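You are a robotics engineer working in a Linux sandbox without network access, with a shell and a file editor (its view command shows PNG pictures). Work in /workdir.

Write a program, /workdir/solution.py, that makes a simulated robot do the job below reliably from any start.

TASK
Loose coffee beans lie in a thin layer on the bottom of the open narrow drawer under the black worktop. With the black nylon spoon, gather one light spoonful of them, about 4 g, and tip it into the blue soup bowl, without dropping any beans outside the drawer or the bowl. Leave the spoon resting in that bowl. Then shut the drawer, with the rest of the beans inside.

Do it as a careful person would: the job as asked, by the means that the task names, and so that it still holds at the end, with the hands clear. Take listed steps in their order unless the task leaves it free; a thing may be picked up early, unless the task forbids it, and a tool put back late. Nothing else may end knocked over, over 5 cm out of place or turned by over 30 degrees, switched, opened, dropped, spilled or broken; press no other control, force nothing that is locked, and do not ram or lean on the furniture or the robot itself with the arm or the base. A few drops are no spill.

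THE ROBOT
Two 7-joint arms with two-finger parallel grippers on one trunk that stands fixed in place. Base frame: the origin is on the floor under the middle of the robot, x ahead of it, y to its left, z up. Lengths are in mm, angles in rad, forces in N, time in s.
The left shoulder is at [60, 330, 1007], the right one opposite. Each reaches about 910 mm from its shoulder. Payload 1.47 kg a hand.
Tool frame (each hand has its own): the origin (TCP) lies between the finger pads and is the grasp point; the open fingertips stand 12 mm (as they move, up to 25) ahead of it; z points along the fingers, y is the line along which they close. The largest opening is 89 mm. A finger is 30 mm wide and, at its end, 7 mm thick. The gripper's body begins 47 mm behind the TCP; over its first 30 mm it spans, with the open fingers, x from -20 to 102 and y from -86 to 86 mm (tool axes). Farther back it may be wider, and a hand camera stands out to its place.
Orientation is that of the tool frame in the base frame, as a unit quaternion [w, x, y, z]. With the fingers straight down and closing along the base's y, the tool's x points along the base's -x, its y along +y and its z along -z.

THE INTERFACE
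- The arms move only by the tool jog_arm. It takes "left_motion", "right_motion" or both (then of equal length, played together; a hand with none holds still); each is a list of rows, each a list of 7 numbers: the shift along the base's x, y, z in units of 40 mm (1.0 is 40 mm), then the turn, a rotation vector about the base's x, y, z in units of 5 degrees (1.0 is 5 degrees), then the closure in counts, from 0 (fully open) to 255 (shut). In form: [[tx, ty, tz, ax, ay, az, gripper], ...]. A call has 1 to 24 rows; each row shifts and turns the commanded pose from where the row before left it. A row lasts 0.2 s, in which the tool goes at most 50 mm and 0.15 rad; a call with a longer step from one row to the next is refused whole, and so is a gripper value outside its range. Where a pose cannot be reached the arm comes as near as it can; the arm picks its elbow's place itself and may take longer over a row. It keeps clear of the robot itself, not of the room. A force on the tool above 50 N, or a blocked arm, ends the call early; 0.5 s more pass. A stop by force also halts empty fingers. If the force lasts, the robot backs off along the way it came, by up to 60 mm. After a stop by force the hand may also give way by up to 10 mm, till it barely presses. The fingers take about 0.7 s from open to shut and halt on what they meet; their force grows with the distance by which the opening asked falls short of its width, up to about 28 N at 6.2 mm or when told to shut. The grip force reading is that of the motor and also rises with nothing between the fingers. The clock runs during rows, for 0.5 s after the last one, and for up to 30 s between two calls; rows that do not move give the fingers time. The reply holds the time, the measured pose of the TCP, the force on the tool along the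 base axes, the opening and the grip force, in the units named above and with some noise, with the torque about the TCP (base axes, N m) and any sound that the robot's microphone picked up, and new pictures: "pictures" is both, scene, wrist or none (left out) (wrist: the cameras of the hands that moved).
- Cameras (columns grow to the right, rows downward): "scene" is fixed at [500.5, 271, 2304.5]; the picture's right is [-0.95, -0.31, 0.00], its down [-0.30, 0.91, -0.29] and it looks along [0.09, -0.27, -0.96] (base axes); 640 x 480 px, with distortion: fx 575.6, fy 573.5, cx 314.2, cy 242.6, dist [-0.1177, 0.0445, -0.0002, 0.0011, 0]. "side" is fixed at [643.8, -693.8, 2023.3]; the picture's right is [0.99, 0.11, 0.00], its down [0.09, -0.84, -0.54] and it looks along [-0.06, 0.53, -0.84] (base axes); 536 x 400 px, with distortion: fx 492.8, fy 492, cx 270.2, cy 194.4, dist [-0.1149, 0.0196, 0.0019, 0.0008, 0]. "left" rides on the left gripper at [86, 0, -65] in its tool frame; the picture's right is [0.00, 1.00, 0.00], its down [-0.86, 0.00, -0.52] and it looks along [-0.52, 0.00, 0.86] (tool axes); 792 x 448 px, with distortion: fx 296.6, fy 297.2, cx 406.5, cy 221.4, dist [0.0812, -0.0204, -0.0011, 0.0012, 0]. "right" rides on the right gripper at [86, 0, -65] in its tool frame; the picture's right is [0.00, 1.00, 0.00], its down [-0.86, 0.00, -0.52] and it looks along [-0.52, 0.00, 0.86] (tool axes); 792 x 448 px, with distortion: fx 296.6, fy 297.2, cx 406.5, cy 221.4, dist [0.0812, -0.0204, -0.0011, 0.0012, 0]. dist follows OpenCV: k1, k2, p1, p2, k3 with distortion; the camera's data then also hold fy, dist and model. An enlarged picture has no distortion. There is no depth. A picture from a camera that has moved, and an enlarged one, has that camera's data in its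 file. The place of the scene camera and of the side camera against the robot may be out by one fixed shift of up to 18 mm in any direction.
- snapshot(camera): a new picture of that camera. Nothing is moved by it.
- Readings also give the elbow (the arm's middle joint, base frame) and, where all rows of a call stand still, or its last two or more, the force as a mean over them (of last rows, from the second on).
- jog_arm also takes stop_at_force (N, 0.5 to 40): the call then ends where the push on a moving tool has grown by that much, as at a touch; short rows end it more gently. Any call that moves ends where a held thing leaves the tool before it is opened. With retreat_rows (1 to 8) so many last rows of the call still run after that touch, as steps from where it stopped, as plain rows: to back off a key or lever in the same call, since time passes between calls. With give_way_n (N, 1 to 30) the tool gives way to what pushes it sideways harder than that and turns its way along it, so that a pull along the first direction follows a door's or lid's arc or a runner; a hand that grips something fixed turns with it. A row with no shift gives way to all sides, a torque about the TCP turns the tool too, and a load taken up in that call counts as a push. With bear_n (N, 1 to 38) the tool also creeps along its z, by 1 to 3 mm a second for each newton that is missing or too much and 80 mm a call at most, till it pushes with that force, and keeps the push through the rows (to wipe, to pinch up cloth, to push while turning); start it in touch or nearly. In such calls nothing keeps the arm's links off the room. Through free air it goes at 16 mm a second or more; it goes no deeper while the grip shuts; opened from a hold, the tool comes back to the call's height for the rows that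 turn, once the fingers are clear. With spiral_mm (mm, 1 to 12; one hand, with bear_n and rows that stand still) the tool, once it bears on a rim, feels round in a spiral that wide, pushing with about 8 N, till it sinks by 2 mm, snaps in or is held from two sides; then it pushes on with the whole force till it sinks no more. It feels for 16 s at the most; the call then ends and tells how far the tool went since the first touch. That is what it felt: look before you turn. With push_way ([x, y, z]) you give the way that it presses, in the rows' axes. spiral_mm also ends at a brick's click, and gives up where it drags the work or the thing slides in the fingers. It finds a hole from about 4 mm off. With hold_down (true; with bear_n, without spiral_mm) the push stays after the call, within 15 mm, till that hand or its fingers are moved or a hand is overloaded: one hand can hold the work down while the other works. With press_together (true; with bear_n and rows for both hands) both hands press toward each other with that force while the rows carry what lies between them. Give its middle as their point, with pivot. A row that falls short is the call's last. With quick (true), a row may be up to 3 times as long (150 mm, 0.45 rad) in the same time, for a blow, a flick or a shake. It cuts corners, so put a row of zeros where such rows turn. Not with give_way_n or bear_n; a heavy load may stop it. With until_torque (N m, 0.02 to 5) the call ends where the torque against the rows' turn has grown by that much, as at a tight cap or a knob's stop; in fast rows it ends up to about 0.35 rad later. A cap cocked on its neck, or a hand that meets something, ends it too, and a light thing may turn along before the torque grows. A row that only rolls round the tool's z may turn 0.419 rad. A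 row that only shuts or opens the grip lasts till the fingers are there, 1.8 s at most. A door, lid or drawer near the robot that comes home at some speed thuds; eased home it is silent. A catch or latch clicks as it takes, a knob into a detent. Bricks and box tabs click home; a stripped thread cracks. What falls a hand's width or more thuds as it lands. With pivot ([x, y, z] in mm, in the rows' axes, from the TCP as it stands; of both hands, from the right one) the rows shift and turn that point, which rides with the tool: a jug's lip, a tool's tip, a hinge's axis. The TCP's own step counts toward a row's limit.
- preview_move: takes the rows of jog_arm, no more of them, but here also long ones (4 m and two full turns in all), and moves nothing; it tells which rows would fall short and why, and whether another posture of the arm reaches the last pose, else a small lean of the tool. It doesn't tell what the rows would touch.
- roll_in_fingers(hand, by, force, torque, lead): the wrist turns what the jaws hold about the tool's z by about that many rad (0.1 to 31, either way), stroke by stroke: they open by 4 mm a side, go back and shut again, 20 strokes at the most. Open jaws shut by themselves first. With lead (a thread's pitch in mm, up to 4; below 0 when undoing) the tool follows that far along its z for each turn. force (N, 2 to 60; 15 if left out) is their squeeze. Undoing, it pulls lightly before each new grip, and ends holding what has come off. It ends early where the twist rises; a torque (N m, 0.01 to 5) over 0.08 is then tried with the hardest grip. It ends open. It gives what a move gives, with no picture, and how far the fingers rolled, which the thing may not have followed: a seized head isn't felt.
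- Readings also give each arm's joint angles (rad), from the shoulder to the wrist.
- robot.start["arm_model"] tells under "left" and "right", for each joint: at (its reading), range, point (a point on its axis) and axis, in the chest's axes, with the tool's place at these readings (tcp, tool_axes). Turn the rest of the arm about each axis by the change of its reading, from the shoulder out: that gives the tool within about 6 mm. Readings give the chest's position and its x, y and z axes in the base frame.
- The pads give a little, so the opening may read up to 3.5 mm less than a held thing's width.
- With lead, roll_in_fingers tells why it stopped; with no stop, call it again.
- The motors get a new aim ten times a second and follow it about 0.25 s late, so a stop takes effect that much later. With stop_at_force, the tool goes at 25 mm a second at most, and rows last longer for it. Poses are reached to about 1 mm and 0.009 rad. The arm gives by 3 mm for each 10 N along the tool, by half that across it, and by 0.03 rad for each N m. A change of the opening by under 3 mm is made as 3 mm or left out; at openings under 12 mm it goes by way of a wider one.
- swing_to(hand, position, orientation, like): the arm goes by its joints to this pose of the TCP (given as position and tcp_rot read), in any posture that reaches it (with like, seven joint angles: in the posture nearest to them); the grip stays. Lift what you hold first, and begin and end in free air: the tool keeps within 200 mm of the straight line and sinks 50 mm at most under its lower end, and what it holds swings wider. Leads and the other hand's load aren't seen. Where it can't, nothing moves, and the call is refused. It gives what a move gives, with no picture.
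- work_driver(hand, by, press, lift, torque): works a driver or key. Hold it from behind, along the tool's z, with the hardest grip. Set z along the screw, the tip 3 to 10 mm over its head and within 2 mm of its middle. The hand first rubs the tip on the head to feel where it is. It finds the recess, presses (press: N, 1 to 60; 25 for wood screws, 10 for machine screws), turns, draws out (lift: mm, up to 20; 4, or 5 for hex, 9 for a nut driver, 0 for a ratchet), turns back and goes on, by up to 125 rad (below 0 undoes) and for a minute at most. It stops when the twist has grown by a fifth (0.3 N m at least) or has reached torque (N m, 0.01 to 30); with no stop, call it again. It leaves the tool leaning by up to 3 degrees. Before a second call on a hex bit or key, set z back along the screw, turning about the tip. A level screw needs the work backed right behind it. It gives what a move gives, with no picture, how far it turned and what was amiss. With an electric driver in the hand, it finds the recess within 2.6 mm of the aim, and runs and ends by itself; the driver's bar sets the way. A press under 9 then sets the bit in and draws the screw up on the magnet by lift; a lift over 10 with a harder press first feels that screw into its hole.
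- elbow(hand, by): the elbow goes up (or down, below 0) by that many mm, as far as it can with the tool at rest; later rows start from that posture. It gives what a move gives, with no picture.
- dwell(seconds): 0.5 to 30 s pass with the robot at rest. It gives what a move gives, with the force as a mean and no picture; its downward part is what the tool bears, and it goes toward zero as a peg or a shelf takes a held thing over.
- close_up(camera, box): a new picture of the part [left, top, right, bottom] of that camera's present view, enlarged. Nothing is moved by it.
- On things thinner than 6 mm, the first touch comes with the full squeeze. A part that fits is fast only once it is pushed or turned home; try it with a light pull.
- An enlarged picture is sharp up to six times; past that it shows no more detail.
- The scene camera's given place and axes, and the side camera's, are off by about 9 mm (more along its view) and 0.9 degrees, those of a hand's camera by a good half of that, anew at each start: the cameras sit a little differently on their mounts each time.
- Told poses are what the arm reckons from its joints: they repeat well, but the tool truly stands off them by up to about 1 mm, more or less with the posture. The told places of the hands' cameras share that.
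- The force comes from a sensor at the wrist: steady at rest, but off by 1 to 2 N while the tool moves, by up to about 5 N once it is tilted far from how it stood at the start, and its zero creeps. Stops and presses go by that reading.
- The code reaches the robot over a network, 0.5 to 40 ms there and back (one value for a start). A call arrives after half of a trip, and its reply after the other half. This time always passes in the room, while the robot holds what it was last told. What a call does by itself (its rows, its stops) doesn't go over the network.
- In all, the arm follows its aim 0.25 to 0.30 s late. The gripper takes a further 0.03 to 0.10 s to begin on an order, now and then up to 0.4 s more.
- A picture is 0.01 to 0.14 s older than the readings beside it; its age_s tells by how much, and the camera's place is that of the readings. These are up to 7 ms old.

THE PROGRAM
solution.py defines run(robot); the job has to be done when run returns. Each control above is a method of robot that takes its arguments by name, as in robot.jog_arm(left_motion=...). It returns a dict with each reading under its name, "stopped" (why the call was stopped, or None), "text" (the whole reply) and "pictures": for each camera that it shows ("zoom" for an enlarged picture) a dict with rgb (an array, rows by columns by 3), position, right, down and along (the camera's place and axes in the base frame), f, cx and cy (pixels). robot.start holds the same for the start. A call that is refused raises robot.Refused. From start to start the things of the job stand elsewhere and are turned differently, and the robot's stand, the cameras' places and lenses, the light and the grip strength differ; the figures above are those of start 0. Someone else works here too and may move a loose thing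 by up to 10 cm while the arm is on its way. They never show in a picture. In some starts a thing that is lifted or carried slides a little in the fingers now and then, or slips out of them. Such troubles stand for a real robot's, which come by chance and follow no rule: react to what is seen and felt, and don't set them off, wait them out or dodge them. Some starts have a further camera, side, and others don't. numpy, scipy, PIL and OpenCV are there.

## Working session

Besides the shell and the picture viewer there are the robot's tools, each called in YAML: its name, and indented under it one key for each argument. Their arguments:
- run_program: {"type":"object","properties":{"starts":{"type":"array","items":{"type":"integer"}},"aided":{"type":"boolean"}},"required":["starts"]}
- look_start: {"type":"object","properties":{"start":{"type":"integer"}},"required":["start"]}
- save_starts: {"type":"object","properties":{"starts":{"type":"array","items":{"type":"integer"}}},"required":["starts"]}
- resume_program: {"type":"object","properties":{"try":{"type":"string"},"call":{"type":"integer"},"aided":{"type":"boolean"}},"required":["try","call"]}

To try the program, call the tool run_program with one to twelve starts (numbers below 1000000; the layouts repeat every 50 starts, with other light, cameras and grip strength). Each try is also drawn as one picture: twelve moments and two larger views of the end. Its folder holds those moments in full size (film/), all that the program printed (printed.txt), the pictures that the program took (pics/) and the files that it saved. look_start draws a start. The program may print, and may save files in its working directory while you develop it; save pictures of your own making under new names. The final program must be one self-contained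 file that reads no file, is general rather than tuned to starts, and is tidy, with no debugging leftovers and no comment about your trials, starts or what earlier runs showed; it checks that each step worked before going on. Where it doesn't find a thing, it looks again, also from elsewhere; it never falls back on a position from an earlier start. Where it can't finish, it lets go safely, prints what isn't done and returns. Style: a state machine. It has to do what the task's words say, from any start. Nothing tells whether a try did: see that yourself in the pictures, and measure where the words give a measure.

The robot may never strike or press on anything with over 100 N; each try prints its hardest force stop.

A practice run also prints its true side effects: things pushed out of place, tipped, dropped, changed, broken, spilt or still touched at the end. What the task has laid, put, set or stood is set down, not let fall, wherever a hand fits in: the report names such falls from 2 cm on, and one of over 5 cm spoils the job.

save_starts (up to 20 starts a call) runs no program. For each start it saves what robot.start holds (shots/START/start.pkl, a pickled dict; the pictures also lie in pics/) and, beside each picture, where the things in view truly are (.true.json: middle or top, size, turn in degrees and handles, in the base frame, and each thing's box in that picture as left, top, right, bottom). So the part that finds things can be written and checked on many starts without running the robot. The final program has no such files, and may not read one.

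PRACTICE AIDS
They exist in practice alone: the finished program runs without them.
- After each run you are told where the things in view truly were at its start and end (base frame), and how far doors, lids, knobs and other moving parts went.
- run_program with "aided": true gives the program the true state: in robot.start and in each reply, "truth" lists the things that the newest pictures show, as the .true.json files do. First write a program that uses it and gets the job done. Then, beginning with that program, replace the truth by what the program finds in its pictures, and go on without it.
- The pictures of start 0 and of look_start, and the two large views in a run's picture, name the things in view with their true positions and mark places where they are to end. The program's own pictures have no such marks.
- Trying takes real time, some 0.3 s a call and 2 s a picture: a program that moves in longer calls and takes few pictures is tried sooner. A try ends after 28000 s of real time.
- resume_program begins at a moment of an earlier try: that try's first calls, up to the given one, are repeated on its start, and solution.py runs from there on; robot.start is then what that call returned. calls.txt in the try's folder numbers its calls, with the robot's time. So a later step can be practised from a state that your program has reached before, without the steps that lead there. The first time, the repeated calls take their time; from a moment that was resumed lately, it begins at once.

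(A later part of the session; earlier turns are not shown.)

```bash
cd /workdir && cat src/g_room.py src/f_arm.py
```

```text
def hand_spheres(opening):
    """Spheres [x, y, z, radius] round the gripper, its camera and the wrist, in the tool's frame."""
    half = opening / 2
    fingers = [[x, side * y, z, radius] for side in (1, -1) for x, y, z, radius in
               ((-7, half + 4, 15, 11), (7, half + 4, 15, 11), (0, half + 12, -12, 18), (0, half + 20, -42, 22),
                (0, 25, -92, 45))]
    return np.array(fingers + [[86, 0, -72, 34], [55, 0, -112, 28], [0, 0, -145, 52], [0, 0, -205, 58],
                               [0, 0, -290, 105]], float)


SPOON_SPHERES = np.array([[-25, 0, -4, 25], [-50, 0, -4, 25]] + [[-x, 0, -4, 9] for x in range(85, 200, 18)], float)


class Room:
    """Where the kitchen, the drawer and the bowl are, and what must be kept clear of."""

    # The tall things at the back and the stove, in the kitchen's frame. Each stands round a line:
    # x and y of its one end, x and y of its other end, its radius and its top.
    KEEP_OUT = np.array([[368, -111, 368, 80, 48, 1180],
                         [470, 60, 560, -80, 80, 1320],
                         [388, 256, 640, 90, 45, 1030],
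                         [520, 640, 520, 900, 100, 975],
                         [100, -380, 600, -380, 205, 1000]], float)

    def __init__(self):
        self.kitchen = None
        self.drawer_x = -USUAL_OPENING
        self.bowl = None

    def at(self, x, y, z, pitch=CARRY_PITCH):
        """The spoon with its tip at this place in the kitchen's frame, pointing into the cabinet."""
        return self.kitchen @ Pose.at([x, y, z], 0, pitch)

    def scooping(self, spot, stroke):
        """The spoon's poses as its tip slides down into the layer and along the bottom, and as it rises level."""
        (start, lane), pitch = spot, SCOOP_PITCH
        end = start + 30 + stroke
        keys = np.array([[start - 10, 30, pitch], [start, 15, pitch], [start + 30, -2, pitch], [end, -2, pitch],
                         [end + 16, 3, 14], [end + 20, 30, 8], [min(end + 20, -35), 70, CARRY_PITCH]])
        rows = np.cumsum([0, 3, 6, stroke / 6, 8, 7, 6])
        steps = np.linspace(0, rows[-1], int(rows[-1]) + 1)
        path = np.transpose([np.interp(steps, rows, column) for column in keys.T])
        spoons = [self.at(x, lane, DRAWER_FLOOR_Z + z, tilt) for x, z, tilt in path]
        return spoons[:int(rows[3]) + 1], spoons[int(rows[3]) + 1:]

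    def clearance(self, poses, spheres):
        """For each pose, the least gap between its spheres and what stands on the worktop."""
        things = self.KEEP_OUT
        if self.bowl is not None:
            x, y, z = self.kitchen.inverse()(self.bowl)
            things = np.vstack([things, [x, y, x, y, BOWL_RADIUS, z]])
        points = self.kitchen.inverse()(np.array([pose(spheres[:, :3]) for pose in poses]))[:, :, None]
        ways, offsets = things[:, 2:4] - things[:, :2], points[..., :2] - things[:, :2]
        shares = np.clip((offsets * ways).sum(-1) / np.maximum((ways * ways).sum(1), 1), 0, 1)
        beside = np.linalg.norm(offsets - shares[..., None] * ways, axis=-1) - things[:, 4]
        above = points[..., 2] - things[:, 5]
        gaps = np.where((beside > 0) & (above > 0), np.hypot(beside, above), np.maximum(beside, above))
        return (gaps - spheres[:, 3:]).min((1, 2))


def pinch(from_tip, lean, twist=0.0):
    """The tool in the frame of a lying spoon, with shut fingertips just clear of the worktop.

    The fingers point towards the dish by `lean` from upright, turned by `twist` about the vertical."""
    axes = turn(Y, -lean) @ np.diag([1.0, -1.0, -1.0])
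    lowest_corner = [-np.interp(lean, [0, 15, 30, 45], [15, 12, 4, 0]), 0, FINGERTIP_GAP - SPOON_HEIGHT]
    return Pose.at([-from_tip, 0, 0], twist) @ Pose(lowest_corner - axes @ FINGER_CORNER, axes)


def backed(tool, by):
    return tool.shifted(-by * tool.r[:, 2])


def fingertip_shortening(opening):
    return max(opening - 14.0, 0.0) ** 2 / 430.0


class Grip:
    """A way to take the lying spoon. With a skew, the shutting fingers turn the spoon into line."""

    opening = 38.0

    def __init__(self, from_tip, lean, reverse=0.0, skew=0.0):
        self.from_tip, self.lean, self.reverse, self.skew = from_tip, lean, reverse, skew
        self.before = pinch(from_tip, lean, reverse + skew)
        self.held = pinch(from_tip, lean, reverse)
        self.cost = 12 * abs(skew) + 4 * lean + abs(from_tip - 125)


class Rake:
    """A way to push one end of the lying spoon round the other with shut fingertips."""

    opening = 0.0
    SLACK = 4.0     # the part of the arc before the fingertips meet the spoon

    def __init__(self, angle, from_tip, twist):
        self.angle = angle
        self.pivot, beside = (DISH_MIDDLE, 24) if from_tip > DISH_LENGTH else (-165 * X, -44)
        self.before = pinch(from_tip, 52.0, twist).shifted(np.sign(angle) * beside * Y)

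    def stroke(self, spoon):
        """The tool's poses along the arc, and the spoon's."""
        tool = spoon @ self.before
        angles = np.linspace(0, self.angle + np.sign(self.angle) * self.SLACK, 25)
        spoons = [spoon @ turned_about(self.pivot, Z, angle) for angle in angles]
        return [tool.shifted(turned(self.before(FINGER_CORNER)) - tool(FINGER_CORNER)) for turned in spoons], spoons


PEN_GRIPS = [Grip(PEN_FROM_TIP - nearer, 50.0) for nearer in range(0, 21, 4)]
SHIFT_GRIPS = sorted((Grip(*values) for values in itertools.product(
    (105, 125, 150, 175), (0, 15, 25, 35, 45, 55), (0, 180), (0, -14, 14))), key=lambda grip: grip.cost)


class Planner:
    """Chooses grips and ways that the arm reaches and that keep clear of things."""

    LIFT = 10.0
    NEAR = 45.0
    PEN_REACH = 805.0       # from the shoulder to the bowl's middle, less the spoon's length ahead of the fingers
    NOT_READY = 2000.0      # the cost of a place from which the spoon has to be moved once more

    def __init__(self, arm, room):
        self.arm, self.room = arm, room
        self.pen = PEN_GRIPS[0]

    def choose_pen(self, view):
        """Takes the longest pen grip in which this hand camera still sees a heap on the dish's tip."""
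        in_sight = (grip for grip in PEN_GRIPS if view.pixels((view.tool @ grip.held.inverse())(28 * X))[1] > 0)
        self.pen = next(in_sight, PEN_GRIPS[-1])

    def usable(self, tools, opening, gap=8.0):
        return self.arm.solve(tools)[1] & (self.room.clearance(tools, hand_spheres(opening)) > gap)

    def outward(self, point):
        return unit((point - self.arm.shoulder) * [1, 1, 0])

    def approach(self, tool):
        """The pose in free air from which the hand comes down to this one."""
        return backed(tool, 90.0).shifted(55 * Z - 60 * self.outward(tool.p))

    def can_come(self, tools, opening):
        return (self.usable(tools, opening) & self.usable([backed(tool, self.NEAR) for tool in tools], opening)
                & self.usable([self.approach(tool) for tool in tools], FULL_OPENING, 25.0))

    def scoop_spots(self):
        """The places in the drawer where this arm can scoop."""
        ways = (itertools.chain(*self.room.scooping(spot, 30.0)) for spot in SCOOP_SPOTS)
        return [spot for spot, way in zip(SCOOP_SPOTS, ways)
                if self.arm.solve([spoon @ self.pen.held for spoon in way])[1].all()]

    def way_into_reach(self):
        """The shift, not too near the worktop's edge, that lets this hand lay the spoon into the bowl, or None."""
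        outward, inward = self.outward(self.room.bowl), self.room.kitchen.r[:, 0]
        excess = (self.room.bowl - self.arm.shoulder) @ outward - self.pen.from_tip - self.PEN_REACH
        way = -(excess + 30) * outward
        return way + max(65 - self.room.kitchen.inverse()(self.room.bowl + way)[0], 0) * inward if excess > 0 else None

    def rim_grip(self):
        """The other hand's tool on the bowl's rim, a quarter turn from where this hand lays the spoon's handle."""
        side = -np.sign(self.arm.shoulder[1])
        wall = Pose(side * (BOWL_RADIUS - 2) * Y, turn(X, -side * BOWL_WALL_LEAN) @ pinch(0, 25).r)
        return backed(Pose.at(self.room.bowl, heading(self.outward(self.room.bowl))) @ wall, 8.0)

    def on_worktop(self, spoons, margin):
        return np.array([self.room.kitchen.inverse()(spoon([[-20, 0, 0], [-160, 0, 0]]))[:, 0].min() > margin
                         for spoon in spoons])

    def can_use(self, spoons, spare=0.0):
        """For each spoon, whether it can be taken like a pen and lifted straight up."""
        tools = [(spoon @ self.pen.held).shifted(spare * self.outward(spoon.p)) for spoon in spoons]
        return (self.can_come(tools, self.pen.opening + spare)
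                & self.usable([tool.shifted(90 * Z) for tool in tools], 20.0, 10.0 + spare)
                & (self.room.clearance(spoons, SPOON_SPHERES) > 5.0 + spare))

    def resting_places(self):
        """Poses for the spoon on the free worktop, each with a cost that is low where the pen grip works."""
        places = grid((50, 70, 100, 150, 200), range(200, 700, 70), range(-180, 180, 15)).reshape(-1, 3)
        middles = np.array([self.room.kitchen @ Pose.at([x, y, WORKTOP_Z + SPOON_HEIGHT], yaw) for x, y, yaw in places])
        spoons = np.array([middle @ Pose(X * SPOON_LENGTH / 2) for middle in middles])
        free = (self.room.clearance(spoons, SPOON_SPHERES) > 35) & self.on_worktop(spoons, 25.0)
        middles, spoons = middles[free], spoons[free]
        askew = np.array([abs(wrap(middle.yaw - heading(self.outward(middle.p)))) for middle in middles])
        far = np.array([np.linalg.norm(middle.p - self.arm.shoulder) for middle in middles])
        ready = self.can_use(spoons)
        cramped = 300 * ~self.can_use(spoons, 20.0) + 200 * ~self.on_worktop(spoons, 50.0)
        return spoons, askew + np.where(ready, cramped, self.NOT_READY + 6 * askew + 4 * (far - far.min()))

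    def carries(self, spoon, grip, places):
        """The best low ways to carry the spoon to a better place, each as its cost and tool poses."""
        spoons, costs = places
        middle = Pose(-X * SPOON_LENGTH / 2)
        start = spoon @ middle
        goals = [goal @ middle for goal in spoons]
        lengths = np.array([np.linalg.norm(goal.p - start.p) + abs(wrap(goal.yaw - start.yaw)) for goal in goals])
        fine = self.usable([goal @ grip.held for goal in spoons], 40.0, 20.0) & (lengths + abs(grip.skew) > 15)
        costs = costs + 0.7 * lengths
        chosen = [k for k in np.argsort(costs) if fine[k]][:40]
        if not chosen:
            return []
        joints = self.arm.solve([spoon @ grip.held])[0]
        least = min(self.room.clearance([spoon], SPOON_SPHERES)[0] - 1, 12.0)
        fine, ways = True, []
        for share in np.linspace(0, 1, 11):
            carried = [start.towards(goals[k], share).shifted(self.LIFT * Z) @ middle.inverse() for k in chosen]
            ways.append([pose @ grip.held for pose in carried])
            joints, reached = self.arm.solve(ways[-1], joints, 14)
            fine = (fine & reached & (self.room.clearance(ways[-1], hand_spheres(20.0)) > 8)
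                    & (self.room.clearance(carried, SPOON_SPHERES) > least))
        return [(costs[k], list(way)) for k, way, good in zip(chosen, zip(*ways), fine) if good]

    def best_rake(self, spoon):
        """The rake that makes the spoon point most nearly away from the shoulder, or None."""
        twist = wrap(heading(self.outward(spoon(DISH_MIDDLE))) - spoon.yaw)
        angles = [whole - np.sign(whole) * rest for rest in np.arange(0, min(abs(twist) - 25, 101), 20)
                  for whole in (twist, twist - np.sign(twist) * 360) if abs(whole) - rest < 200]
        least = min(self.room.clearance([spoon], SPOON_SPHERES)[0] - 5, 12.0)
        for angle, from_tip, aside in itertools.product(angles, (168, 140, 40), (0, -30, 30)):
            rake = Rake(angle, from_tip, twist + aside)
            tools, spoons = rake.stroke(spoon)
            if (self.room.clearance(spoons, SPOON_SPHERES).min() > least and self.on_worktop(spoons, 10.0).all()
                    and self.can_come(tools[::6], 10.0).all()):
                return rake
        return None

    def best_shift(self, spoon, places, tried, rake_cost):
        """The grip or rake that best brings the spoon to a good one of the places, or None, and its cost."""
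        grips = [grip for grip in SHIFT_GRIPS if grip not in tried]
        turned = [spoon @ grip.before @ grip.held.inverse() for grip in grips]
        free = (self.room.clearance(turned, SPOON_SPHERES) > 4) & self.on_worktop(turned, 20.0)
        free |= [not grip.skew for grip in grips]
        fine = free & self.can_come([spoon @ grip.before for grip in grips], Grip.opening)
        best, best_cost, judged = None, np.inf, set()
        for grip, held_spoon in itertools.compress(zip(grips, turned), fine):
            kind = grip.from_tip, grip.lean, grip.reverse
            if grip.cost + 150 > best_cost:
                break
            if kind not in judged:
                judged.add(kind)
                ways = self.carries(held_spoon, grip, places)
                if ways and ways[0][0] + grip.cost < best_cost:
                    best, best_cost = grip, ways[0][0] + grip.cost
        rake = self.best_rake(spoon) if best_cost > rake_cost else None
        return (rake, rake_cost) if rake else (best, best_cost)


def plan_shift(scooper, helper, spoon, places, tried):
    """Which planner's hand is to shift the spoon next, and how. The helper does it where it does much better."""
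    way, cost = scooper.best_shift(spoon, places, tried, Planner.NOT_READY)
    if cost > Planner.NOT_READY:
        helping, helping_cost = helper.best_shift(spoon, places, tried, 3 * Planner.NOT_READY)
        if helping_cost < cost - 400:
            return helper, helping
    return scooper, way


class Kinematics:
    """One arm's joints, for many postures at a time."""

    RELAXED = np.array([0.0, 0.3, 0.0, 1.3, 0.0, 0.8, 0.0])
    STRETCHED_ELBOW = 0.65
    STIFFNESS = np.array([0.02, 0.06, 0.2, 0.0, 0.1, 0.02, 0.02])

    def __init__(self, start, side):
        model = start["arm_model"][side]
        chest = Pose(start["chest position"], np.transpose(start["chest axes"]))
        self.zero = np.array(model["at"])
        self.low, self.high = np.transpose(model["range"]) + [[0.2], [-0.2]]
        self.points = chest(model["point"])
        self.axes = unit(model["axis"]) @ chest.r.T
        self.tool = chest @ Pose(model["tcp"], Rotation.from_matrix(np.transpose(model["tool_axes"])).as_matrix())
        self.shoulder = self.points[0]

    def forward(self, joints):
        """The tool's places and axes, and each joint's point and axis."""
        spin, shift = np.tile(np.eye(3), (len(joints), 1, 1)), np.zeros((len(joints), 3))
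        points, axes = [], []
        for point, axis, angles in zip(self.points, self.axes, (joints - self.zero).T):
            points.append(spin @ point + shift)
            axes.append(spin @ axis)
            spin = spin @ Rotation.from_rotvec(angles[:, None] * axis).as_matrix()
            shift = points[-1] - spin @ point
        return spin @ self.tool.p + shift, spin @ self.tool.r, np.stack(points, 1), np.stack(axes, 1)

    def poses(self, joints):
        return [Pose(p, r) for p, r in zip(*self.forward(joints)[:2])]

    def solve(self, poses, seed=None, rounds=45):
        """Joint angles for each pose, and which poses are reached with some room to spare."""
        places, spins = np.array([pose.p for pose in poses]), np.array([pose.r for pose in poses])
        if seed is None:
            wrists = places - 270 * spins[:, :, 2] - self.shoulder
            seed = np.tile(self.RELAXED, (len(poses), 1))
            seed[:, 0] = np.arctan2(wrists[:, 1], wrists[:, 0]) * self.axes[0, 2]
        joints = np.broadcast_to(seed, (len(poses), 7))
        for left in range(rounds, -1, -1):
            place, spin, points, axes = self.forward(joints)
            error = np.hstack([(places - place) / 300, Rotation.from_matrix(spins @ spin.swapaxes(1, 2)).as_rotvec()])
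            size = np.linalg.norm(error, axis=1)
            columns = np.concatenate([np.cross(axes, place[:, None] - points) / 300, axes], 2)
            damping = (1e-4 + 0.02 * np.minimum(size, 1))[:, None, None] * np.eye(6)
            inverse = columns @ np.linalg.inv(columns.swapaxes(1, 2) @ columns + damping)
            relax = (self.RELAXED - joints) * self.STIFFNESS * (left > 8)
            step = relax + np.einsum("nij,nj->ni", inverse, error - np.einsum("nij,ni->nj", columns, relax))
            step /= np.maximum(2 * np.abs(step).max(1, keepdims=True), 1)
            joints = np.clip(joints + step, self.low, self.high)
        return joints, (size < 0.003) & (joints[:, 3] > self.STRETCHED_ELBOW)


class Hand:
    """Moves one hand and keeps track of the pose that it was last told."""

    ROW_SECONDS = 0.2
    MOST_ROWS = 24

    def __init__(self, robot, side):
        self.robot, self.side = robot, side
        self.reading = robot.start
        self.arm = Kinematics(robot.start, side)
        self.aim = self.pose
        self.closure = 0
        self.mount = None       # how the camera truly sits against its told pose, once that is measured

    def read(self, name):
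        return np.array(self.reading[f"{self.side}_{name}"], float)

    @property
    def pose(self):
        return Pose(self.read("position"), Rotation.from_quat(np.roll(self.read("tcp_rot"), -1)).as_matrix())

    @property
    def opening(self):
        return float(self.read("opening"))

    @property
    def parking(self):
        """The joint angles that put the hand high up at its own side, with the elbow behind the shoulder."""
        outward = 1 if self.side == "left" else -1
        roll = np.clip(self.read("joint angles")[6], -2.4, 2.4)
        return np.array([0.15 * outward, -0.39, 0.38 * outward, 1.49, 0.16 * outward, 2.02, roll])

    def rows(self, poses):
        steps = [a.step_to(b) for a, b in zip([self.aim] + poses, poses)]
        return [[*(shift / 40).tolist(), *(np.degrees(spin) / 5).tolist(), self.closure] for shift, spin in steps]

    def can_follow(self, poses):
        reply = self.robot.preview_move(**{f"{self.side}_motion": self.rows(poses)})
        return "would fall short" not in reply["text"]

    def follow(self, poses, **options):
        """Plays one row for each pose. Returns why it was stopped, or None."""
        for first in range(0, len(poses), self.MOST_ROWS):
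            part = poses[first:first + self.MOST_ROWS]
            self.reading = self.robot.jog_arm(**{f"{self.side}_motion": self.rows(part)}, **options)
            shift, spin = self.pose.step_to(part[-1])
            short = np.linalg.norm(shift) > 8 or np.linalg.norm(spin) > 0.06
            if self.reading["stopped"] or short:
                self.aim = self.pose
                return self.reading["stopped"] or "the arm fell short"
            self.aim = part[-1]
        return None

    def move(self, goal, speed=130.0, spin=26.0, about=Pose()):
        """Eases to the goal; the origin of `about`, a frame on the tool, goes in a straight line."""
        start, goal, back = self.aim @ about, goal @ about, about.inverse()
        angle = np.linalg.norm(start.step_to(goal)[1])
        length = np.linalg.norm(goal.p - start.p) + angle * np.linalg.norm(about.p)
        rows = max(length / speed, np.degrees(angle) / spin) / self.ROW_SECONDS + 1
        legs = int(np.ceil(rows / self.MOST_ROWS))
        shares = np.linspace(0, 1, int(np.ceil(rows / legs)) + 1)[1:]
        for leg in range(legs):
            stopped = self.follow([start.towards(goal, (leg + u * u * (3 - 2 * u)) / legs) @ back for u in shares])
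            if stopped:
                return stopped
        return None

    def feel(self, way, force, step=5.0):
        """Goes slowly along this vector. Returns whether something stopped it with this force."""
        shares = np.linspace(0, 1, int(np.ceil(np.linalg.norm(way) / step)) + 1)[1:]
        return self.follow([self.aim.shifted(share * way) for share in shares], stop_at_force=force) is not None

    def swing(self, goal, joints):
        self.reading = self.robot.swing_to(hand=self.side, position=goal.p.tolist(), like=joints.tolist(),
                                           orientation=np.roll(Rotation.from_matrix(goal.r).as_quat(), 1).tolist())
        self.aim = self.pose if self.reading["stopped"] else goal
        return self.reading["stopped"]

    def order_opening(self, opening):
        """The fingers go to this opening during the next move."""
        self.closure = int(round(255 * (1 - opening / FULL_OPENING)))

    def set_opening(self, opening):
        self.order_opening(opening)
        self.follow([self.aim])

    def shut_gently(self):
        closures = [*range(self.closure, 255, 18)[1:], 255, 255]
        self.reading = self.robot.jog_arm(**{f"{self.side}_motion": [[0] * 6 + [closure] for closure in closures]})
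        self.closure = 255

    def wait(self, seconds=0.5):
        self.reading = self.robot.dwell(seconds=seconds)

    def look(self, box=None):
        """A view from the hand's camera, enlarged to the box if one is given."""
        if box is None:
            picture = self.robot.snapshot(camera=self.side)["pictures"][self.side]
        else:
            picture = self.robot.close_up(camera=self.side, box=[int(edge) for edge in box])["pictures"]["zoom"]
        view = View(picture, self.pose, self.opening)
        view.camera = view.camera @ (self.mount or Pose())
        return view
```

```bash
cd /workdir && cat src/a_geometry.py src/e_things.py src/b_view.py
```

```text
"""Spoon about 4 g of coffee beans from the open drawer into the blue bowl, leave the
spoon in the bowl and shut the drawer.

One hand works at a time, and its camera does the measuring. The hand that reaches into
the drawer holds the spoon; the other helps only with what that one cannot reach.
Lengths are in mm and angles in degrees, except for joint angles.
"""
import contextlib
import itertools
from collections import Counter
from typing import NamedTuple

import cv2
import numpy as np
from scipy.optimize import least_squares
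from scipy.spatial.transform import Rotation

WANTED_GRAMS = 4.0
WANTED_AREA = 1720.0        # square mm within the outline of a heap of this weight, as the hand's camera sees it

# The kitchen's frame has its origin on the floor under the worktop's front edge, on
# the drawer's middle line; x points into the cabinet and y to the left.
WORKTOP_Z = 915.0
DRAWER_HALF_WIDTH = 97.0
DRAWER_WALL_Z = 827.0
DRAWER_FLOOR_Z = 735.0
BEANS_Z = 745.0
PANEL_DEPTH = 32.0          # from the drawer's inner front to the face of its panel
USUAL_OPENING = 370.0       # of the drawer's inner front from the edge, where the search for the edge begins
PANEL_SHUT_X = 18.0

BOWL_RADIUS = 79.5
BOWL_RIM_Z = WORKTOP_Z + 56.0
BOWL_WALL_LEAN = 20.0

# The spoon's frame has its origin at the dish's tip, level with the rim; x points from
# the handle towards the tip.
SPOON_LENGTH = 200.0
SPOON_HEIGHT = 8.0
DISH_LENGTH = 75.0
DISH_WIDTH = 50.0
DISH_MIDDLE = np.array([-DISH_LENGTH / 2, 0.0, 0.0])
PEN_FROM_TIP = 138.0        # where the fingers hold the handle for scooping
CARRY_Z = WORKTOP_Z + 92.0
CARRY_PITCH = 4.0           # beans run off the dish's rear when it leans back
SCOOP_PITCH = 28.0
SCOOP_SPOTS = ((-165, 32), (-165, -32), (-100, 32), (-100, -32))

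CAMERA_PLACE = np.array([86.0, 0.0, -65.0])
CAMERA_AXES = np.array([[0, 1, 0], [-0.8558, 0, -0.5173], [-0.5173, 0, 0.8558]])
FINGER_CORNER = np.array([-15.0, 0.0, 25.0])    # of the shut fingertips, away from the camera
FINGERTIP_GAP = 0.6
FULL_OPENING = 89.0
X, Y, Z = np.eye(3)


class Trouble(Exception):
    """A step that cannot be finished."""


class SpoonLost(Exception):
    """The spoon has left the fingers."""


def unit(v):
    v = np.asarray(v, float)
    return v / np.linalg.norm(v, axis=-1, keepdims=True)


def turn(axis, degrees):
    return cv2.Rodrigues(np.radians(degrees) * np.asarray(axis, float))[0]


def heading(v):
    return float(np.degrees(np.arctan2(v[1], v[0])))


def wrap(degrees):
    return (degrees + 180.0) % 360.0 - 180.0


def grid(xs, ys, zs):
    """All points with these coordinates, as an array [x, y, z, 3] without unit axes."""
    return np.stack(np.meshgrid(xs, ys, zs, indexing="ij"), -1).astype(float).squeeze()


class Pose:
    """A rigid frame; pose @ other chains frames and pose(points) carries points out of it."""

    def __init__(self, p=(0, 0, 0), r=np.eye(3)):
        self.p = np.array(p, float)
        self.r = np.array(r, float)

    @classmethod
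    def at(cls, p, yaw, pitch=0.0, roll=0.0):
        return cls(p, turn(Z, yaw) @ turn(Y, pitch) @ turn(X, roll))

    @property
    def yaw(self):
        return heading(self.r[:, 0])

    def __matmul__(self, other):
        return Pose(self(other.p), self.r @ other.r)

    def __call__(self, points):
        return np.asarray(points, float) @ self.r.T + self.p

    def inverse(self):
        return Pose(-self.p @ self.r, self.r.T)

    def shifted(self, by):
        return Pose(self.p + by, self.r)

    def step_to(self, other):
        """The shift and the rotation vector (rad) that lead to the other pose."""
        return other.p - self.p, Rotation.from_matrix(other.r @ self.r.T).as_rotvec()

    def towards(self, other, share):
        shift, spin = self.step_to(other)
        return Pose(self.p + share * shift, Rotation.from_rotvec(share * spin).as_matrix() @ self.r)


def find_bowl(view, kitchen):
    """The middle of the bowl's rim, or None."""
    cell = 4.0
    points = kitchen(grid(np.arange(-100, 500, cell), np.arange(-260, 600, cell), [BOWL_RIM_Z]))
    red, green, blue = np.moveaxis(cv2.GaussianBlur(view.rgb, (0, 0), 1.0) + 10, 2, 0)
    blueness = np.clip(np.log(blue / red), 0, 0.45) * np.clip((green / red - 1.0) / 0.08, 0, 1)
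    blueness = (blueness * np.clip((blue - red) / 20, 0, 1)).astype(np.float32)
    values, seen = view.sample(blueness, points)
    radius = np.linalg.norm(grid(np.arange(-27, 28), np.arange(-27, 28), [0]), axis=2) * cell - BOWL_RADIUS
    inner, outer = (radius > -26) & (radius < -4), (radius > 6) & (radius < 26)
    score, _ = best_match(values * seen, lambda yaw: inner / inner.sum() - 0.7 * outer / outer.sum(), [0])
    if score.max() < 0.08:
        return None
    middle = points[peak(score)]
    angles = np.radians(np.arange(0, 360, 4))
    outward = np.column_stack([np.cos(angles), np.sin(angles), 0 * angles])
    for reach in (16.0, 8.0):
        offsets = -find_edges(view, blueness, middle + BOWL_RADIUS * outward, -outward, reach, 0.02)
        lower_wall_shows = outward @ (view.camera.p - middle) > BOWL_RADIUS + 0.45 * (view.camera.p[2] - BOWL_RIM_Z)
        found = np.isfinite(offsets) & ~lower_wall_shows
        if found.sum() < 40:
            return None
        fit = least_squares(lambda v: outward[found, :2] @ v[:2] + v[2] - offsets[found], np.zeros(3), loss="cauchy")
        middle = middle + [fit.x[0], fit.x[1], 0]
    return middle if (np.abs(fit.fun) < 2.0).sum() >= 36 and abs(fit.x[2]) < 6 else None


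def spoon_outline(spacing):
    """Points on the outline of the dish, which has sixteen sides, and of the handle, with their normals."""
    angles = np.linspace(-np.pi, np.pi, 17)
    corners = DISH_MIDDLE + np.column_stack([DISH_LENGTH * np.cos(angles), DISH_WIDTH * np.sin(angles), 0 * angles]) / 2
    shares, which = np.modf(np.linspace(0.1, 15.9, int(190 / spacing)))
    sides = np.diff(corners, axis=0)[which.astype(int)]
    dish = corners[which.astype(int)] + shares[:, None] * sides
    xs = -np.arange(DISH_LENGTH + 4, SPOON_LENGTH - 1, spacing)
    flanks = [np.column_stack([xs, side * handle_width(-xs) / 2, 0 * xs]) for side in (1, -1)]
    end = grid([-SPOON_LENGTH], np.arange(-6, 6.1, spacing / 2), [0])
    handle_normals = np.repeat([Y, -Y, -X], [len(xs), len(xs), len(end)], axis=0)
    return (dish, unit(np.cross(sides, Z))), (np.vstack(flanks + [end]), handle_normals)


def handle_width(from_tip):
    return np.interp(from_tip, [DISH_LENGTH, SPOON_LENGTH], [8.0, 16.5])


def edge_field(light, seen):
    """Edges as two channels that hold twice their angle, each of strength 1 at most."""
    gx, gy = np.gradient(light)
    strength = gx * gx + gy * gy
    scale = seen / (strength + max(np.median(strength[seen]), 1e-6))
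    return np.dstack([(gx * gx - gy * gy) * scale, 2 * gx * gy * scale]).astype(np.float32)


def doubled(normals):
    return np.stack([normals[..., 0] ** 2 - normals[..., 1] ** 2, 2 * normals[..., 0] * normals[..., 1]], -1)


def spot_spoon(view, kitchen, height, area):
    """The likeliest poses of a spoon that lies flat at this height, with its middle in the area."""
    cell, margin = 2.0, 54
    (near, far), (right, left) = np.array(area) + [-cell * margin, cell * margin]
    points = grid(np.arange(near, far, cell), np.arange(right, left, cell), [height])
    light, seen = view.sample(cv2.GaussianBlur(view.brightness(), (0, 0), 0.8), kitchen(points))
    if not seen.any():
        return []
    features = np.dstack([edge_field(light, seen), busyness(view, kitchen(points))])
    outline = spoon_outline(cell)

    def template(yaw):
        kernel = np.zeros((2 * margin + 1, 2 * margin + 1, 3))
        place = Pose.at([0, 0, 0], yaw) @ Pose(X * SPOON_LENGTH / 2)
        for part, normals in outline:
            i, j = np.rint(place(part) / cell).astype(int).T[:2] + margin
            np.add.at(kernel[..., :2], (i, j), doubled(normals @ place.r.T) / (2 * len(part)))
        i, j = np.rint(place(grid(np.arange(-194, -8, cell), [0], [0])) / cell).astype(int).T[:2] + margin
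        kernel[i, j, 2] = -0.5 / len(i)
        return kernel

    score, yaws = (m[margin:-margin, margin:-margin] for m in best_match(features, template, range(0, 360, 3)))
    poses = []
    for _ in range(3):
        i, j = peak(score)
        poses.append(kitchen @ Pose.at(points[i + margin, j + margin], yaws[i, j]) @ Pose(X * SPOON_LENGTH / 2))
        score[max(i - 10, 0):i + 11, max(j - 10, 0):j + 11] = -9
    return poses


def busyness(view, points):
    """From 0 where the picture is as grey and dim as the spoon to 1 where it is coloured or white."""
    rgb, seen = view.sample(cv2.GaussianBlur(view.rgb, (0, 0), 1.0), points)
    tint = np.log(rgb + 12)
    tint -= np.median(tint[seen], 0)
    return (np.clip((np.ptp(tint, axis=2) - 0.15) / 0.2, 0, 1) * seen).astype(np.float32)


class Fit(NamedTuple):
    """A pose of the spoon and how well the picture's edges agree with it, from 0 to 1."""

    pose: Pose
    whole: float = 0.0      # for the worse of its dish and handle
    visible: float = 0.0    # for the part that is in view


def fit_spoon(view, rough, moves, steps=(1.0, 0.25)):
    """Refines the spoon's pose along three moves, each a function from an amount to a pose."""
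    outline = spoon_outline(2.5)
    sizes = np.array([[len(part)] for part, _ in outline])
    distance = np.linalg.norm(rough(-X * DISH_LENGTH) - view.camera.p)
    around = view.sample(view.free, rough(grid(np.arange(-220, 21, 4), np.arange(-44, 45, 4), [0])))[1]
    if around.mean() < 0.25:
        return Fit(rough)
    near = np.zeros(view.free.shape, np.uint8)
    corners = view.pixels(rough(grid([-250, 50], [-70, 70], [0]).reshape(-1, 3)))
    cv2.fillConvexPoly(near, cv2.convexHull(corners.astype(np.int32)), 1)
    best = Fit(rough)
    for step in steps:
        blur = max(0.8, max(0.5, 0.7 * step) * view.focal[0] / distance)
        light = cv2.GaussianBlur(view.brightness(), (0, 0), blur)
        edges = np.dstack([edge_field(light, view.free * near > 0), view.free])
        options = [[move(step * k) for k in range(-5, 6)] for move in moves]
        trials = [best.pose @ a @ b @ c for a, b, c in itertools.product(*options)]
        places = np.array([trial.p for trial in trials])[:, None]
        spins = np.array([trial.r.T for trial in trials])
        agreement, seen = np.zeros((2, 2, len(trials)))
        for k, (part, normals) in enumerate(outline):
            where = view.pixels(part @ spins + places)
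            along = unit(view.pixels((part + np.cross(Z, normals)) @ spins + places) - where + 1e-9)
            values = cv2.remap(edges, where.astype(np.float32), None, cv2.INTER_LINEAR)
            agreement[k], seen[k] = (values[..., :2] * doubled(along * [1, -1])).sum((1, 2)), values[..., 2].sum(1)
        whole = (agreement / np.maximum(seen, 0.7 * sizes)).min(0)
        visible = agreement.sum(0) / np.maximum(seen.sum(0), 0.35 * sizes.sum())
        choice = visible.argmax()
        best = Fit(trials[choice], whole[choice], visible[choice])
    return best


def turned_about(point, axis, degrees):
    return Pose(point) @ Pose(r=turn(axis, degrees)) @ Pose(-point)


LYING_MOVES = (lambda k: Pose(1.5 * k * X), lambda k: Pose(1.5 * k * Y),
               lambda k: turned_about(-X * SPOON_LENGTH / 2, Z, 0.8 * k))
HELD_MOVES = (lambda k: Pose(1.5 * k * X), lambda k: turned_about(-X * PEN_FROM_TIP, Y, 0.8 * k),
              lambda k: turned_about(-X * PEN_FROM_TIP, Z, 0.5 * k))


def fit_held_spoon(view, expected, loaded):
    """The pose of the spoon in the fingers. A slide is believed only where it is plain, and so is a
    tilt while beans hide the tip."""
    steps = (0.6, 0.2) if loaded else (1.0, 0.25)
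    tilted = fit_spoon(view, expected, (lambda k: Pose(0.3 * k * Y),) + HELD_MOVES[1:], steps)
    slid = max((fit_spoon(view, expected, HELD_MOVES, steps) for steps in ((1.5, 0.4), (3.0, 1.0, 0.25))),
               key=lambda fit: fit.visible)
    if slid.visible > max(tilted.visible + 0.17, 0.5):
        return slid.pose
    return tilted.pose if tilted.visible > 0.55 and not loaded else expected


def find_spoon(view, kitchen, height, area):
    """The best fit of a lying spoon in this view."""
    fits = [fit_spoon(view, rough, LYING_MOVES) for rough in spot_spoon(view, kitchen, height, area)]
    return max(fits, key=lambda fit: fit.whole, default=Fit(kitchen))


def handle_on_rim(view, bowl):
    """Whether something black, the spoon's handle, breaks the blue ring of the bowl's upper wall."""
    ring = bowl + np.array([np.outer(range(60, 78, 2), turn(Z, angle)[0]) for angle in range(0, 360, 2)])
    rgb, seen = view.sample(cv2.GaussianBlur(view.rgb, (0, 0), 1.0), ring)
    blue = (rgb[..., 2] - 0.8 * rgb[..., 0]).mean(1)[seen.all(1)]
    return len(blue) > len(ring) / 2 and blue.min() < 0.2 * np.median(blue)


def bean_areas(view, spoon):
    """The area (square mm) within the outline of the heap on the held spoon, and that of beans on its dish.

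    Beans are redder than the dish and the worktop, and less yellow than wood."""
    cell = 0.5
    rgb = cv2.GaussianBlur(view.rgb, (0, 0), 1.0) + 6
    grey = np.median(view.sample(rgb, spoon(grid(range(-68, -48), range(-10, 11), [0])))[0], (0, 1))
    points = grid(np.arange(-85, 50, cell), np.arange(-60, 60, cell), [0])
    dish = np.linalg.norm((points - DISH_MIDDLE) / [DISH_LENGTH, DISH_WIDTH, 1], axis=2) < 0.44
    near_tip = (np.linalg.norm(points + 8 * X, axis=2) < 44) & (points[..., 0] > -30)
    tint, seen = view.sample(np.log(rgb / grey), spoon(points))
    red, green, blue = np.moveaxis(tint, 2, 0)
    redness = np.clip(red - green, -0.02, 0.3) * ((green - blue < 0.2) & seen & (dish | near_tip))
    redness = cv2.GaussianBlur(redness, (0, 0), 1.2)
    beans = (redness > 0.4 * max(np.percentile(redness, 97.5), 0.14)).astype(np.uint8)
    speck, gap = (cv2.getStructuringElement(cv2.MORPH_ELLIPSE, (size, size)) for size in (7, 41))
    beans = cv2.morphologyEx(beans, cv2.MORPH_OPEN, speck)
    return cv2.morphologyEx(beans, cv2.MORPH_CLOSE, gap).sum() * cell ** 2, beans[dish].sum() * cell ** 2


def heap_grams(area):
    return WANTED_GRAMS * (area / WANTED_AREA) ** 1.5


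class View:
    """A picture with its camera. With a tool pose and opening, the fingers are masked."""

    def __init__(self, picture, tool=None, opening=0.0):
        self.rgb = np.asarray(picture["rgb"], np.float32)
        axes = np.array([picture["right"], picture["down"], picture["along"]], float)
        self.camera = Pose(picture["position"], Rotation.from_matrix(axes.T).as_matrix())
        self.focal = np.array([picture["f"], picture.get("fy", picture["f"])])
        self.middle = np.array([picture["cx"], picture["cy"]])
        self.dist = np.array(picture.get("dist", np.zeros(5)), float)
        self.tool = tool
        self.free = np.ones(self.rgb.shape[:2], np.float32)
        if tool is not None:
            for side in (-1, 1):
                tip = grid([-19, 19], side * (opening / 2 + np.array([-4, 12])), [28 - opening / 7])
                root = grid([-22, 22], side * (opening / 2 + np.array([-12, 48])), [-52])
                corners = self.pixels(tool(np.vstack([tip, root]).reshape(-1, 3)))
                cv2.fillConvexPoly(self.free, cv2.convexHull(corners.astype(np.int32)), 0)

    def pixels(self, points):
        local = self.camera.inverse()(points)
        flat = np.clip(local[..., :2] / np.maximum(local[..., 2:], 1.0), -1.6, 1.6)
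        x, y = flat[..., 0], flat[..., 1]
        k1, k2, p1, p2, k3 = self.dist
        r2 = x * x + y * y
        radial = 1 + r2 * (k1 + r2 * (k2 + r2 * k3))
        bent = np.stack([x * radial + 2 * p1 * x * y + p2 * (r2 + 2 * x * x),
                         y * radial + 2 * p2 * x * y + p1 * (r2 + 2 * y * y)], -1)
        return bent * self.focal + self.middle

    def sample(self, image, points):
        """The image's values at a 2-D array of points, and which of these are in view."""
        where = self.pixels(points).astype(np.float32)
        values = cv2.remap(image, where, None, cv2.INTER_LINEAR, borderMode=cv2.BORDER_REPLICATE)
        return values, cv2.remap(self.free, where, None, cv2.INTER_LINEAR) > 0.99

    def brightness(self):
        return np.log(self.rgb.mean(2) + 12.0)


def best_match(features, template, yaws):
    """Slides the template, turned by each yaw, over the features [x, y, channel].

    Returns the best score for each place and the yaw that gives it."""
    best = np.full(features.shape[:2], -np.inf, np.float32)
    best_yaw = np.zeros_like(best)
    for yaw in yaws:
        kernel = template(yaw).astype(np.float32)
        pad = kernel.shape[0] // 2
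        padded = cv2.copyMakeBorder(features, pad, pad, pad, pad, cv2.BORDER_CONSTANT)
        score = cv2.matchTemplate(padded, kernel, cv2.TM_CCORR)
        best_yaw[score > best] = yaw
        best = np.maximum(best, score)
    return best, best_yaw


def peak(score):
    return np.unravel_index(np.argmax(score), score.shape)


def find_edges(view, image, points, normals, reach, least):
    """Where the image rises most steeply along each normal, as offsets; NaN for no edge."""
    offsets = np.linspace(-reach, reach, 81)
    values, seen = view.sample(image, points[:, None] + offsets[:, None] * np.reshape(normals, (-1, 1, 3)))
    values = cv2.GaussianBlur(values, (0, 1), 40 * 1.2 / reach)
    slope = np.gradient(values, offsets, axis=1) * seen
    steepest = slope.argmax(1)
    inside = cv2.erode(seen.astype(np.uint8), np.ones((1, 7)), borderValue=0)[np.arange(len(seen)), steepest]
    return np.where((inside > 0) & (slope.max(1) > least), offsets[steepest], np.nan)


def robust_line(xs, ys):
    """Value at 0, slope and the number of points within 2 mm, of the line through most points."""
    xs, ys = xs[np.isfinite(ys)], ys[np.isfinite(ys)]
    if len(xs) < 6:
        return 0.0, 0.0, 0
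    i, j = np.triu_indices(len(xs), 2)
    slopes = (ys[j] - ys[i]) / (xs[j] - xs[i])
    misses = np.abs(ys - ys[i, None] - slopes[:, None] * (xs - xs[i, None]))
    near = misses[np.minimum(misses, 2.0).sum(1).argmin()] < 2.0
    slope, value = np.polyfit(xs[near], ys[near], 1)
    return value, slope, int(near.sum())
```

```bash
cd /workdir && cat dev/roll_head.py dev/mkexp.py dev/stray.py dev/xs.py dev/ed.py dev/build.py; ls dev; ls runs | awk -F_ '{print $1}' | uniq -c | tail -40
```

```text
import pickle, base64
def setup(robot, side, bowl):
    st=pickle.loads(base64.b64decode(START))
    class R:
        Refused=robot.Refused
        def __getattr__(s,k): return getattr(robot,k)
    r=R(); r.start={**st,**{k:v for k,v in robot.start.items() if k!='pictures'}}
    d=robot.dwell(seconds=0.5); r.start.update({k:v for k,v in d.items() if k!='pictures'})
    job=Job(r)
    if side=='left':
        job.hand,job.other_hand=job.other_hand,job.hand; job.planner,job.other_planner=job.other_planner,job.planner
    job.room.bowl=np.array([*bowl,BOWL_RIM_Z])
    tool=job.hand.aim; job.hand.closure=255
    job.held=min((g.held for g in PEN_GRIPS),key=lambda h:np.linalg.norm((tool@h.inverse()).p-job.at_bowl(5,BOWL_RIM_Z-6,16).p))
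    print((tool@job.held.inverse()).p-job.at_bowl(5,BOWL_RIM_Z-6,16).p)
    def pic(name):
        p=robot.close_up(camera=side,box=[300,0,510,130])["pictures"]["zoom"]
        pic.n+=1; cv2.imwrite(f"x{pic.n:02d}_{name}.png",np.asarray(p["rgb"])[...,::-1])
    pic.n=0
    return job,pic
def fixed(robot,name,P,half,label,pic):
    if name not in fixed.c: fixed.c[name]=robot.snapshot(camera=name)["pictures"][name]
    v=View(fixed.c[name]); u,w=v.pixels(np.array(P,float)); h=half*v.focal[0]/np.linalg.norm(v.camera.p-P)
    p=robot.close_up(camera=name,box=[int(u-h),int(w-h*.62),int(u+h),int(w+h*.62)])["pictures"]["zoom"]
    pic.n+=1; cv2.imwrite(f"x{pic.n:02d}_{label}.png",np.asarray(p["rgb"])[...,::-1])
fixed.c={}
def inspect(job,robot):
    job.room.kitchen=Pose.at(KITCHEN[:3],KITCHEN[3])
    hand=job.hand
    outward=job.planner.outward(job.room.bowl)
    for back in (0,40,80,120,160):
        g=job.at_bowl(-back,BOWL_RIM_Z+110,25)
        if hand.can_follow([hand.aim.shifted(40*Z),g@job.held]): break
    job.carry(job.carried.shifted(40*Z-10*outward),25)
    robot.close_up(camera=hand.side,box=[250,0,560,190])
    job.carry(g); hand.look()
    for name in ('scene','side'):
        try: v=View(robot.snapshot(camera=name)["pictures"][name])
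        except robot.Refused: continue
        for x,y in ((150,0),(150,330)):
            P=job.worktop(x,y); u,w=v.pixels(P); h=240*v.focal[0]/np.linalg.norm(v.camera.p-P)
            robot.close_up(camera=name,box=[int(u-h),int(w-h*.75),int(u+h),int(w+h*.75)])
import sys,glob,pickle,base64
st=pickle.load(open(f'/workdir/shots/{int(sys.argv[2])%50}/start.pkl','rb'))
for p in st['pictures'].values(): p.pop('rgb')
st.pop('truth',None)
sys.path.insert(0,'/workdir/dev')
from truth import *
T=truth(int(sys.argv[2])%50); H,ax,ay=kframe(T); K=[*(H+420*ax).tolist(),float(np.degrees(np.arctan2(ax[1],ax[0])))]
src=''.join(open(f).read() for f in sorted(glob.glob('/workdir/src/[a-z]_*.py')))
open('/workdir/solution.py','w').write(src+f'\nKITCHEN={K}\nSTART={base64.b64encode(pickle.dumps(st))}\n'+open('/workdir/dev/roll_head.py').read()+open(sys.argv[1]).read())
"""bean-coloured blobs on the worktop in the hand pictures after the tipping"""
import sys; sys.path.insert(0,'dev')
from spot import *
from truth import truth,kframe
t=[]; n=0
for d in sys.argv[1:]:
    z=sorted(glob.glob(d+'/pics/*_zoom.png'))
    h=sorted(glob.glob(d+'/pics/*_left.png')+glob.glob(d+'/pics/*_right.png'))
    z=[f for f in z if json.load(open(f[:-3]+'json'))['position'][2]<1600]
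    if len(z)<5 or h[-1]<z[-1]: continue
    n+=1
    T=truth(int(d.split('start')[-1])%50); H,ax,ay=kframe(T); B=np.array(T['soup bowl']['centre'])
    for f in [f for f in h if f>z[-1]]:
        j=json.load(open(f[:-3]+'json')); p,R,K,D=cam(j)
        im=cv2.imread(f); a=np.log(cv2.GaussianBlur(im.astype(np.float32),(0,0),1.3)+8)
        uv=np.stack(np.meshgrid(np.arange(im.shape[1]),np.arange(im.shape[0])),-1).astype(np.float32)
        x=cv2.undistortPoints(uv.reshape(-1,1,2),K,D).reshape(*im.shape[:2],2); r=np.dstack([x,np.ones(im.shape[:2])])@R
        P=p+r*((918-p[2])/np.minimum(r[...,2:],-.01)); Q=p+r*((971-p[2])/np.minimum(r[...,2:],-.01))
        kx,ky=(P-H)@ax-420,(P-H)@ay
        ok=(kx>8)&(kx<330+150*(ky>330))&(ky>-130)&(ky<800)&(np.linalg.norm((Q-B)[...,:2],axis=2)>80)
        red=a[...,2]-a[...,1]; yel=a[...,1]-a[...,0]
        s=red-0.5*np.clip(yel-0.1,0,1)
        ring=np.zeros((31,31),np.uint8); cv2.circle(ring,(15,15),12,1,5)
        sc=(s-cv2.dilate(s,ring))*ok
        for k in range(2):
            y,x=np.unravel_index(sc.argmax(),sc.shape); m=sc.max()
            c=cv2.resize(cv2.getRectSubPix(im,(60,60),(float(x),float(y))),(180,180),interpolation=cv2.INTER_CUBIC); c=(255*(c/255.)**.6).astype(np.uint8)
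            o=(B-[60,330 if 'left' in f else -330,0])*[1,1,0]; o/=np.linalg.norm(o); e=P[y,x]-B
            cv2.putText(c,d.split('/')[-1].replace('start','')+' %.2f'%m,(2,12),0,.42,(0,255,255))
            cv2.putText(c,'out %d left %d'%(e@o,e@[-o[1],o[0],0]),(2,174),0,.42,(0,255,255)); cv2.putText(c,'k %d %d'%(kx[y,x],ky[y,x]),(2,160),0,.42,(0,255,255)); t.append((m,c))
            cv2.circle(sc,(int(x),int(y)),10,0,-1)
print(n,'runs')
t=[c for _,c in sorted(t,key=lambda e:-e[0])][:21]
while len(t)%7: t.append(0*t[0])
cv2.imwrite('/tmp/a.png',np.vstack([np.hstack(t[i:i+7]) for i in range(0,len(t),7)]))
import sys,glob,cv2,numpy as np
t=[]
for d in sys.argv[1:]:
    for f in sorted(glob.glob(d+'/x*.png')):
        a=cv2.resize(cv2.imread(f),(315,195),interpolation=cv2.INTER_AREA); a=(255*(a/255.)**.7).astype(np.uint8)
        cv2.putText(a,f.split('/')[-1][:-4],(3,190),0,.5,(0,255,255)); t.append(a)
    while len(t)%4: t.append(0*t[0])
cv2.imwrite('/tmp/b.png',np.vstack([np.hstack(t[i:i+4]) for i in range(0,len(t),4)]))
import re
def sub(f,a,b,n=1):
    s=open(f).read(); assert a in s,(f,a); open(f,'w').write(s.replace(a,b) if n==0 else s.replace(a,b,n))

def cut(f,a,b,new):
    s=open(f).read(); i=s.index(a); j=s.index(b,i) if b else len(s); open(f,'w').write(s[:i]+new+s[j:])
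J='src/j_job.py'; G='src/g_room.py'; F='src/f_arm.py'; A='src/a_geometry.py'; TH='src/e_things.py'
"""build.py                      final
   build.py exp.py|-             dev
   build.py exp.py|- RUN PIC STATE   dev, resuming just before picture PIC of RUN in that state"""
import sys,glob,pickle,re,base64,os
src=''.join(open(f).read() for f in sorted(glob.glob('/workdir/src/[a-z]_*.py')))
if len(sys.argv)>1:
    keys=[pickle.load(open(f'/workdir/shots/{i}/start.pkl','rb'))['left_position'] for i in range(30)]
    tail=open('/workdir/dev/tail.py').read()
    exp=open(sys.argv[1]).read() if sys.argv[1]!='-' else ''
    resume=None
    if len(sys.argv)>2:
        R,n=sys.argv[2],int(sys.argv[3])
        d=pickle.load(open(glob.glob(f'{R}/{n:02d}_*.pkl')[0],'rb')); d.pop('truth')
        st=pickle.load(open(f'/workdir/shots/{int(R.split("start")[-1])%50}/start.pkl','rb'))
        for p in st['pictures'].values(): p.pop('rgb')
        st.pop('truth',None)
        if 'call' not in d:
            pics=[int(l.split()[0]) for l in open(R+'/calls.txt') if 'snapshot' in l or 'close_up' in l]
            d['call']=pics[n-1+len(pics)-len(glob.glob(R+'/[0-9]*.pkl'))]-1
            m=[float(x) for x in re.findall(r'-?\d+\.\d*',[l for l in open(R+'/log.txt') if 'mount' in l][0])]
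            from scipy.spatial.transform import Rotation
            d['mount']=(m[:3],Rotation.from_rotvec(m[3:],degrees=True).as_matrix()); d['drawer_x']=-370.
        d['start']=st; d['state']=sys.argv[4]; resume=base64.b64encode(pickle.dumps(d)); print('resume at call',d['call'])
    src+=f'\nRESUME={resume}\nLAYOUT_KEYS={keys}\n'+tail.replace('#EXPERIMENT',exp)
    names=sorted(set(re.findall(r'(?:return|else|state =|visits =) self\.(\w+)\b(?![(.])',src))&set(re.findall(r'def (\w+)\(self',src))-{'carried'})
    src=src.replace('in STATES:',f'in {names}:')
open('/workdir/solution.py','w').write(src); compile(src,'s','exec'); print(len(src.splitlines()),'lines')
exec(src,{})
after.py
arms.py
base.py
bowls.py
build.py
count.py
crop.py
e1.py
e10.py
e2.py
e3.py
e4.py
e5.py
e6.py
e7.py
e8.py
e9.py
ed.py
fin.py
final_049.py
final_v6.py
g_room_with_rake.py
heapdata.py
heaps.py
hv.py
insp.py
j1.py
kin.py
lg.sh
loads.py
m1.py
m2.py
m3.py
m4.py
mkexp.py
mkj.py
mkprobe.py
mont.py
off.py
patch.py
probe_spot.py
r1.py
r2.py
r3.py
r4.py
r5.py
r6.py
r7.py
r8.py
r9.py
rect.py
roll_head.py
s6.py
seq.py
spot.py
src_v1
src_v2
src_v3
src_v4
src_v5
src_v6
st.py
stray.py
t1.py
t2.py
t3.py
t4.py
t5.py
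t6.py
t7.py
t8.py
t9.py
tail.py
truth.py
x1.py
x2.py
x3.py
x4.py
x5.py
x6.py
x7.py
x8.py
x9.py
xs.py
     10 042
     10 045
      1 046
      3 047
      7 048
     12 049
      1 050
      1 051
      1 052
      1 053
      1 054
     12 055
      1 056
      1 057
      1 058
      1 059
      1 060
      1 061
      1 062
      1 063
      1 064
      1 065
      1 067
      1 068
      1 069
      1 070
      1 071
      1 072
      1 073
      1 074
      1 075
      1 076
      1 077
      1 078
      1 079
      1 080
      1 081
      1 082
      4 083
      4 084
```

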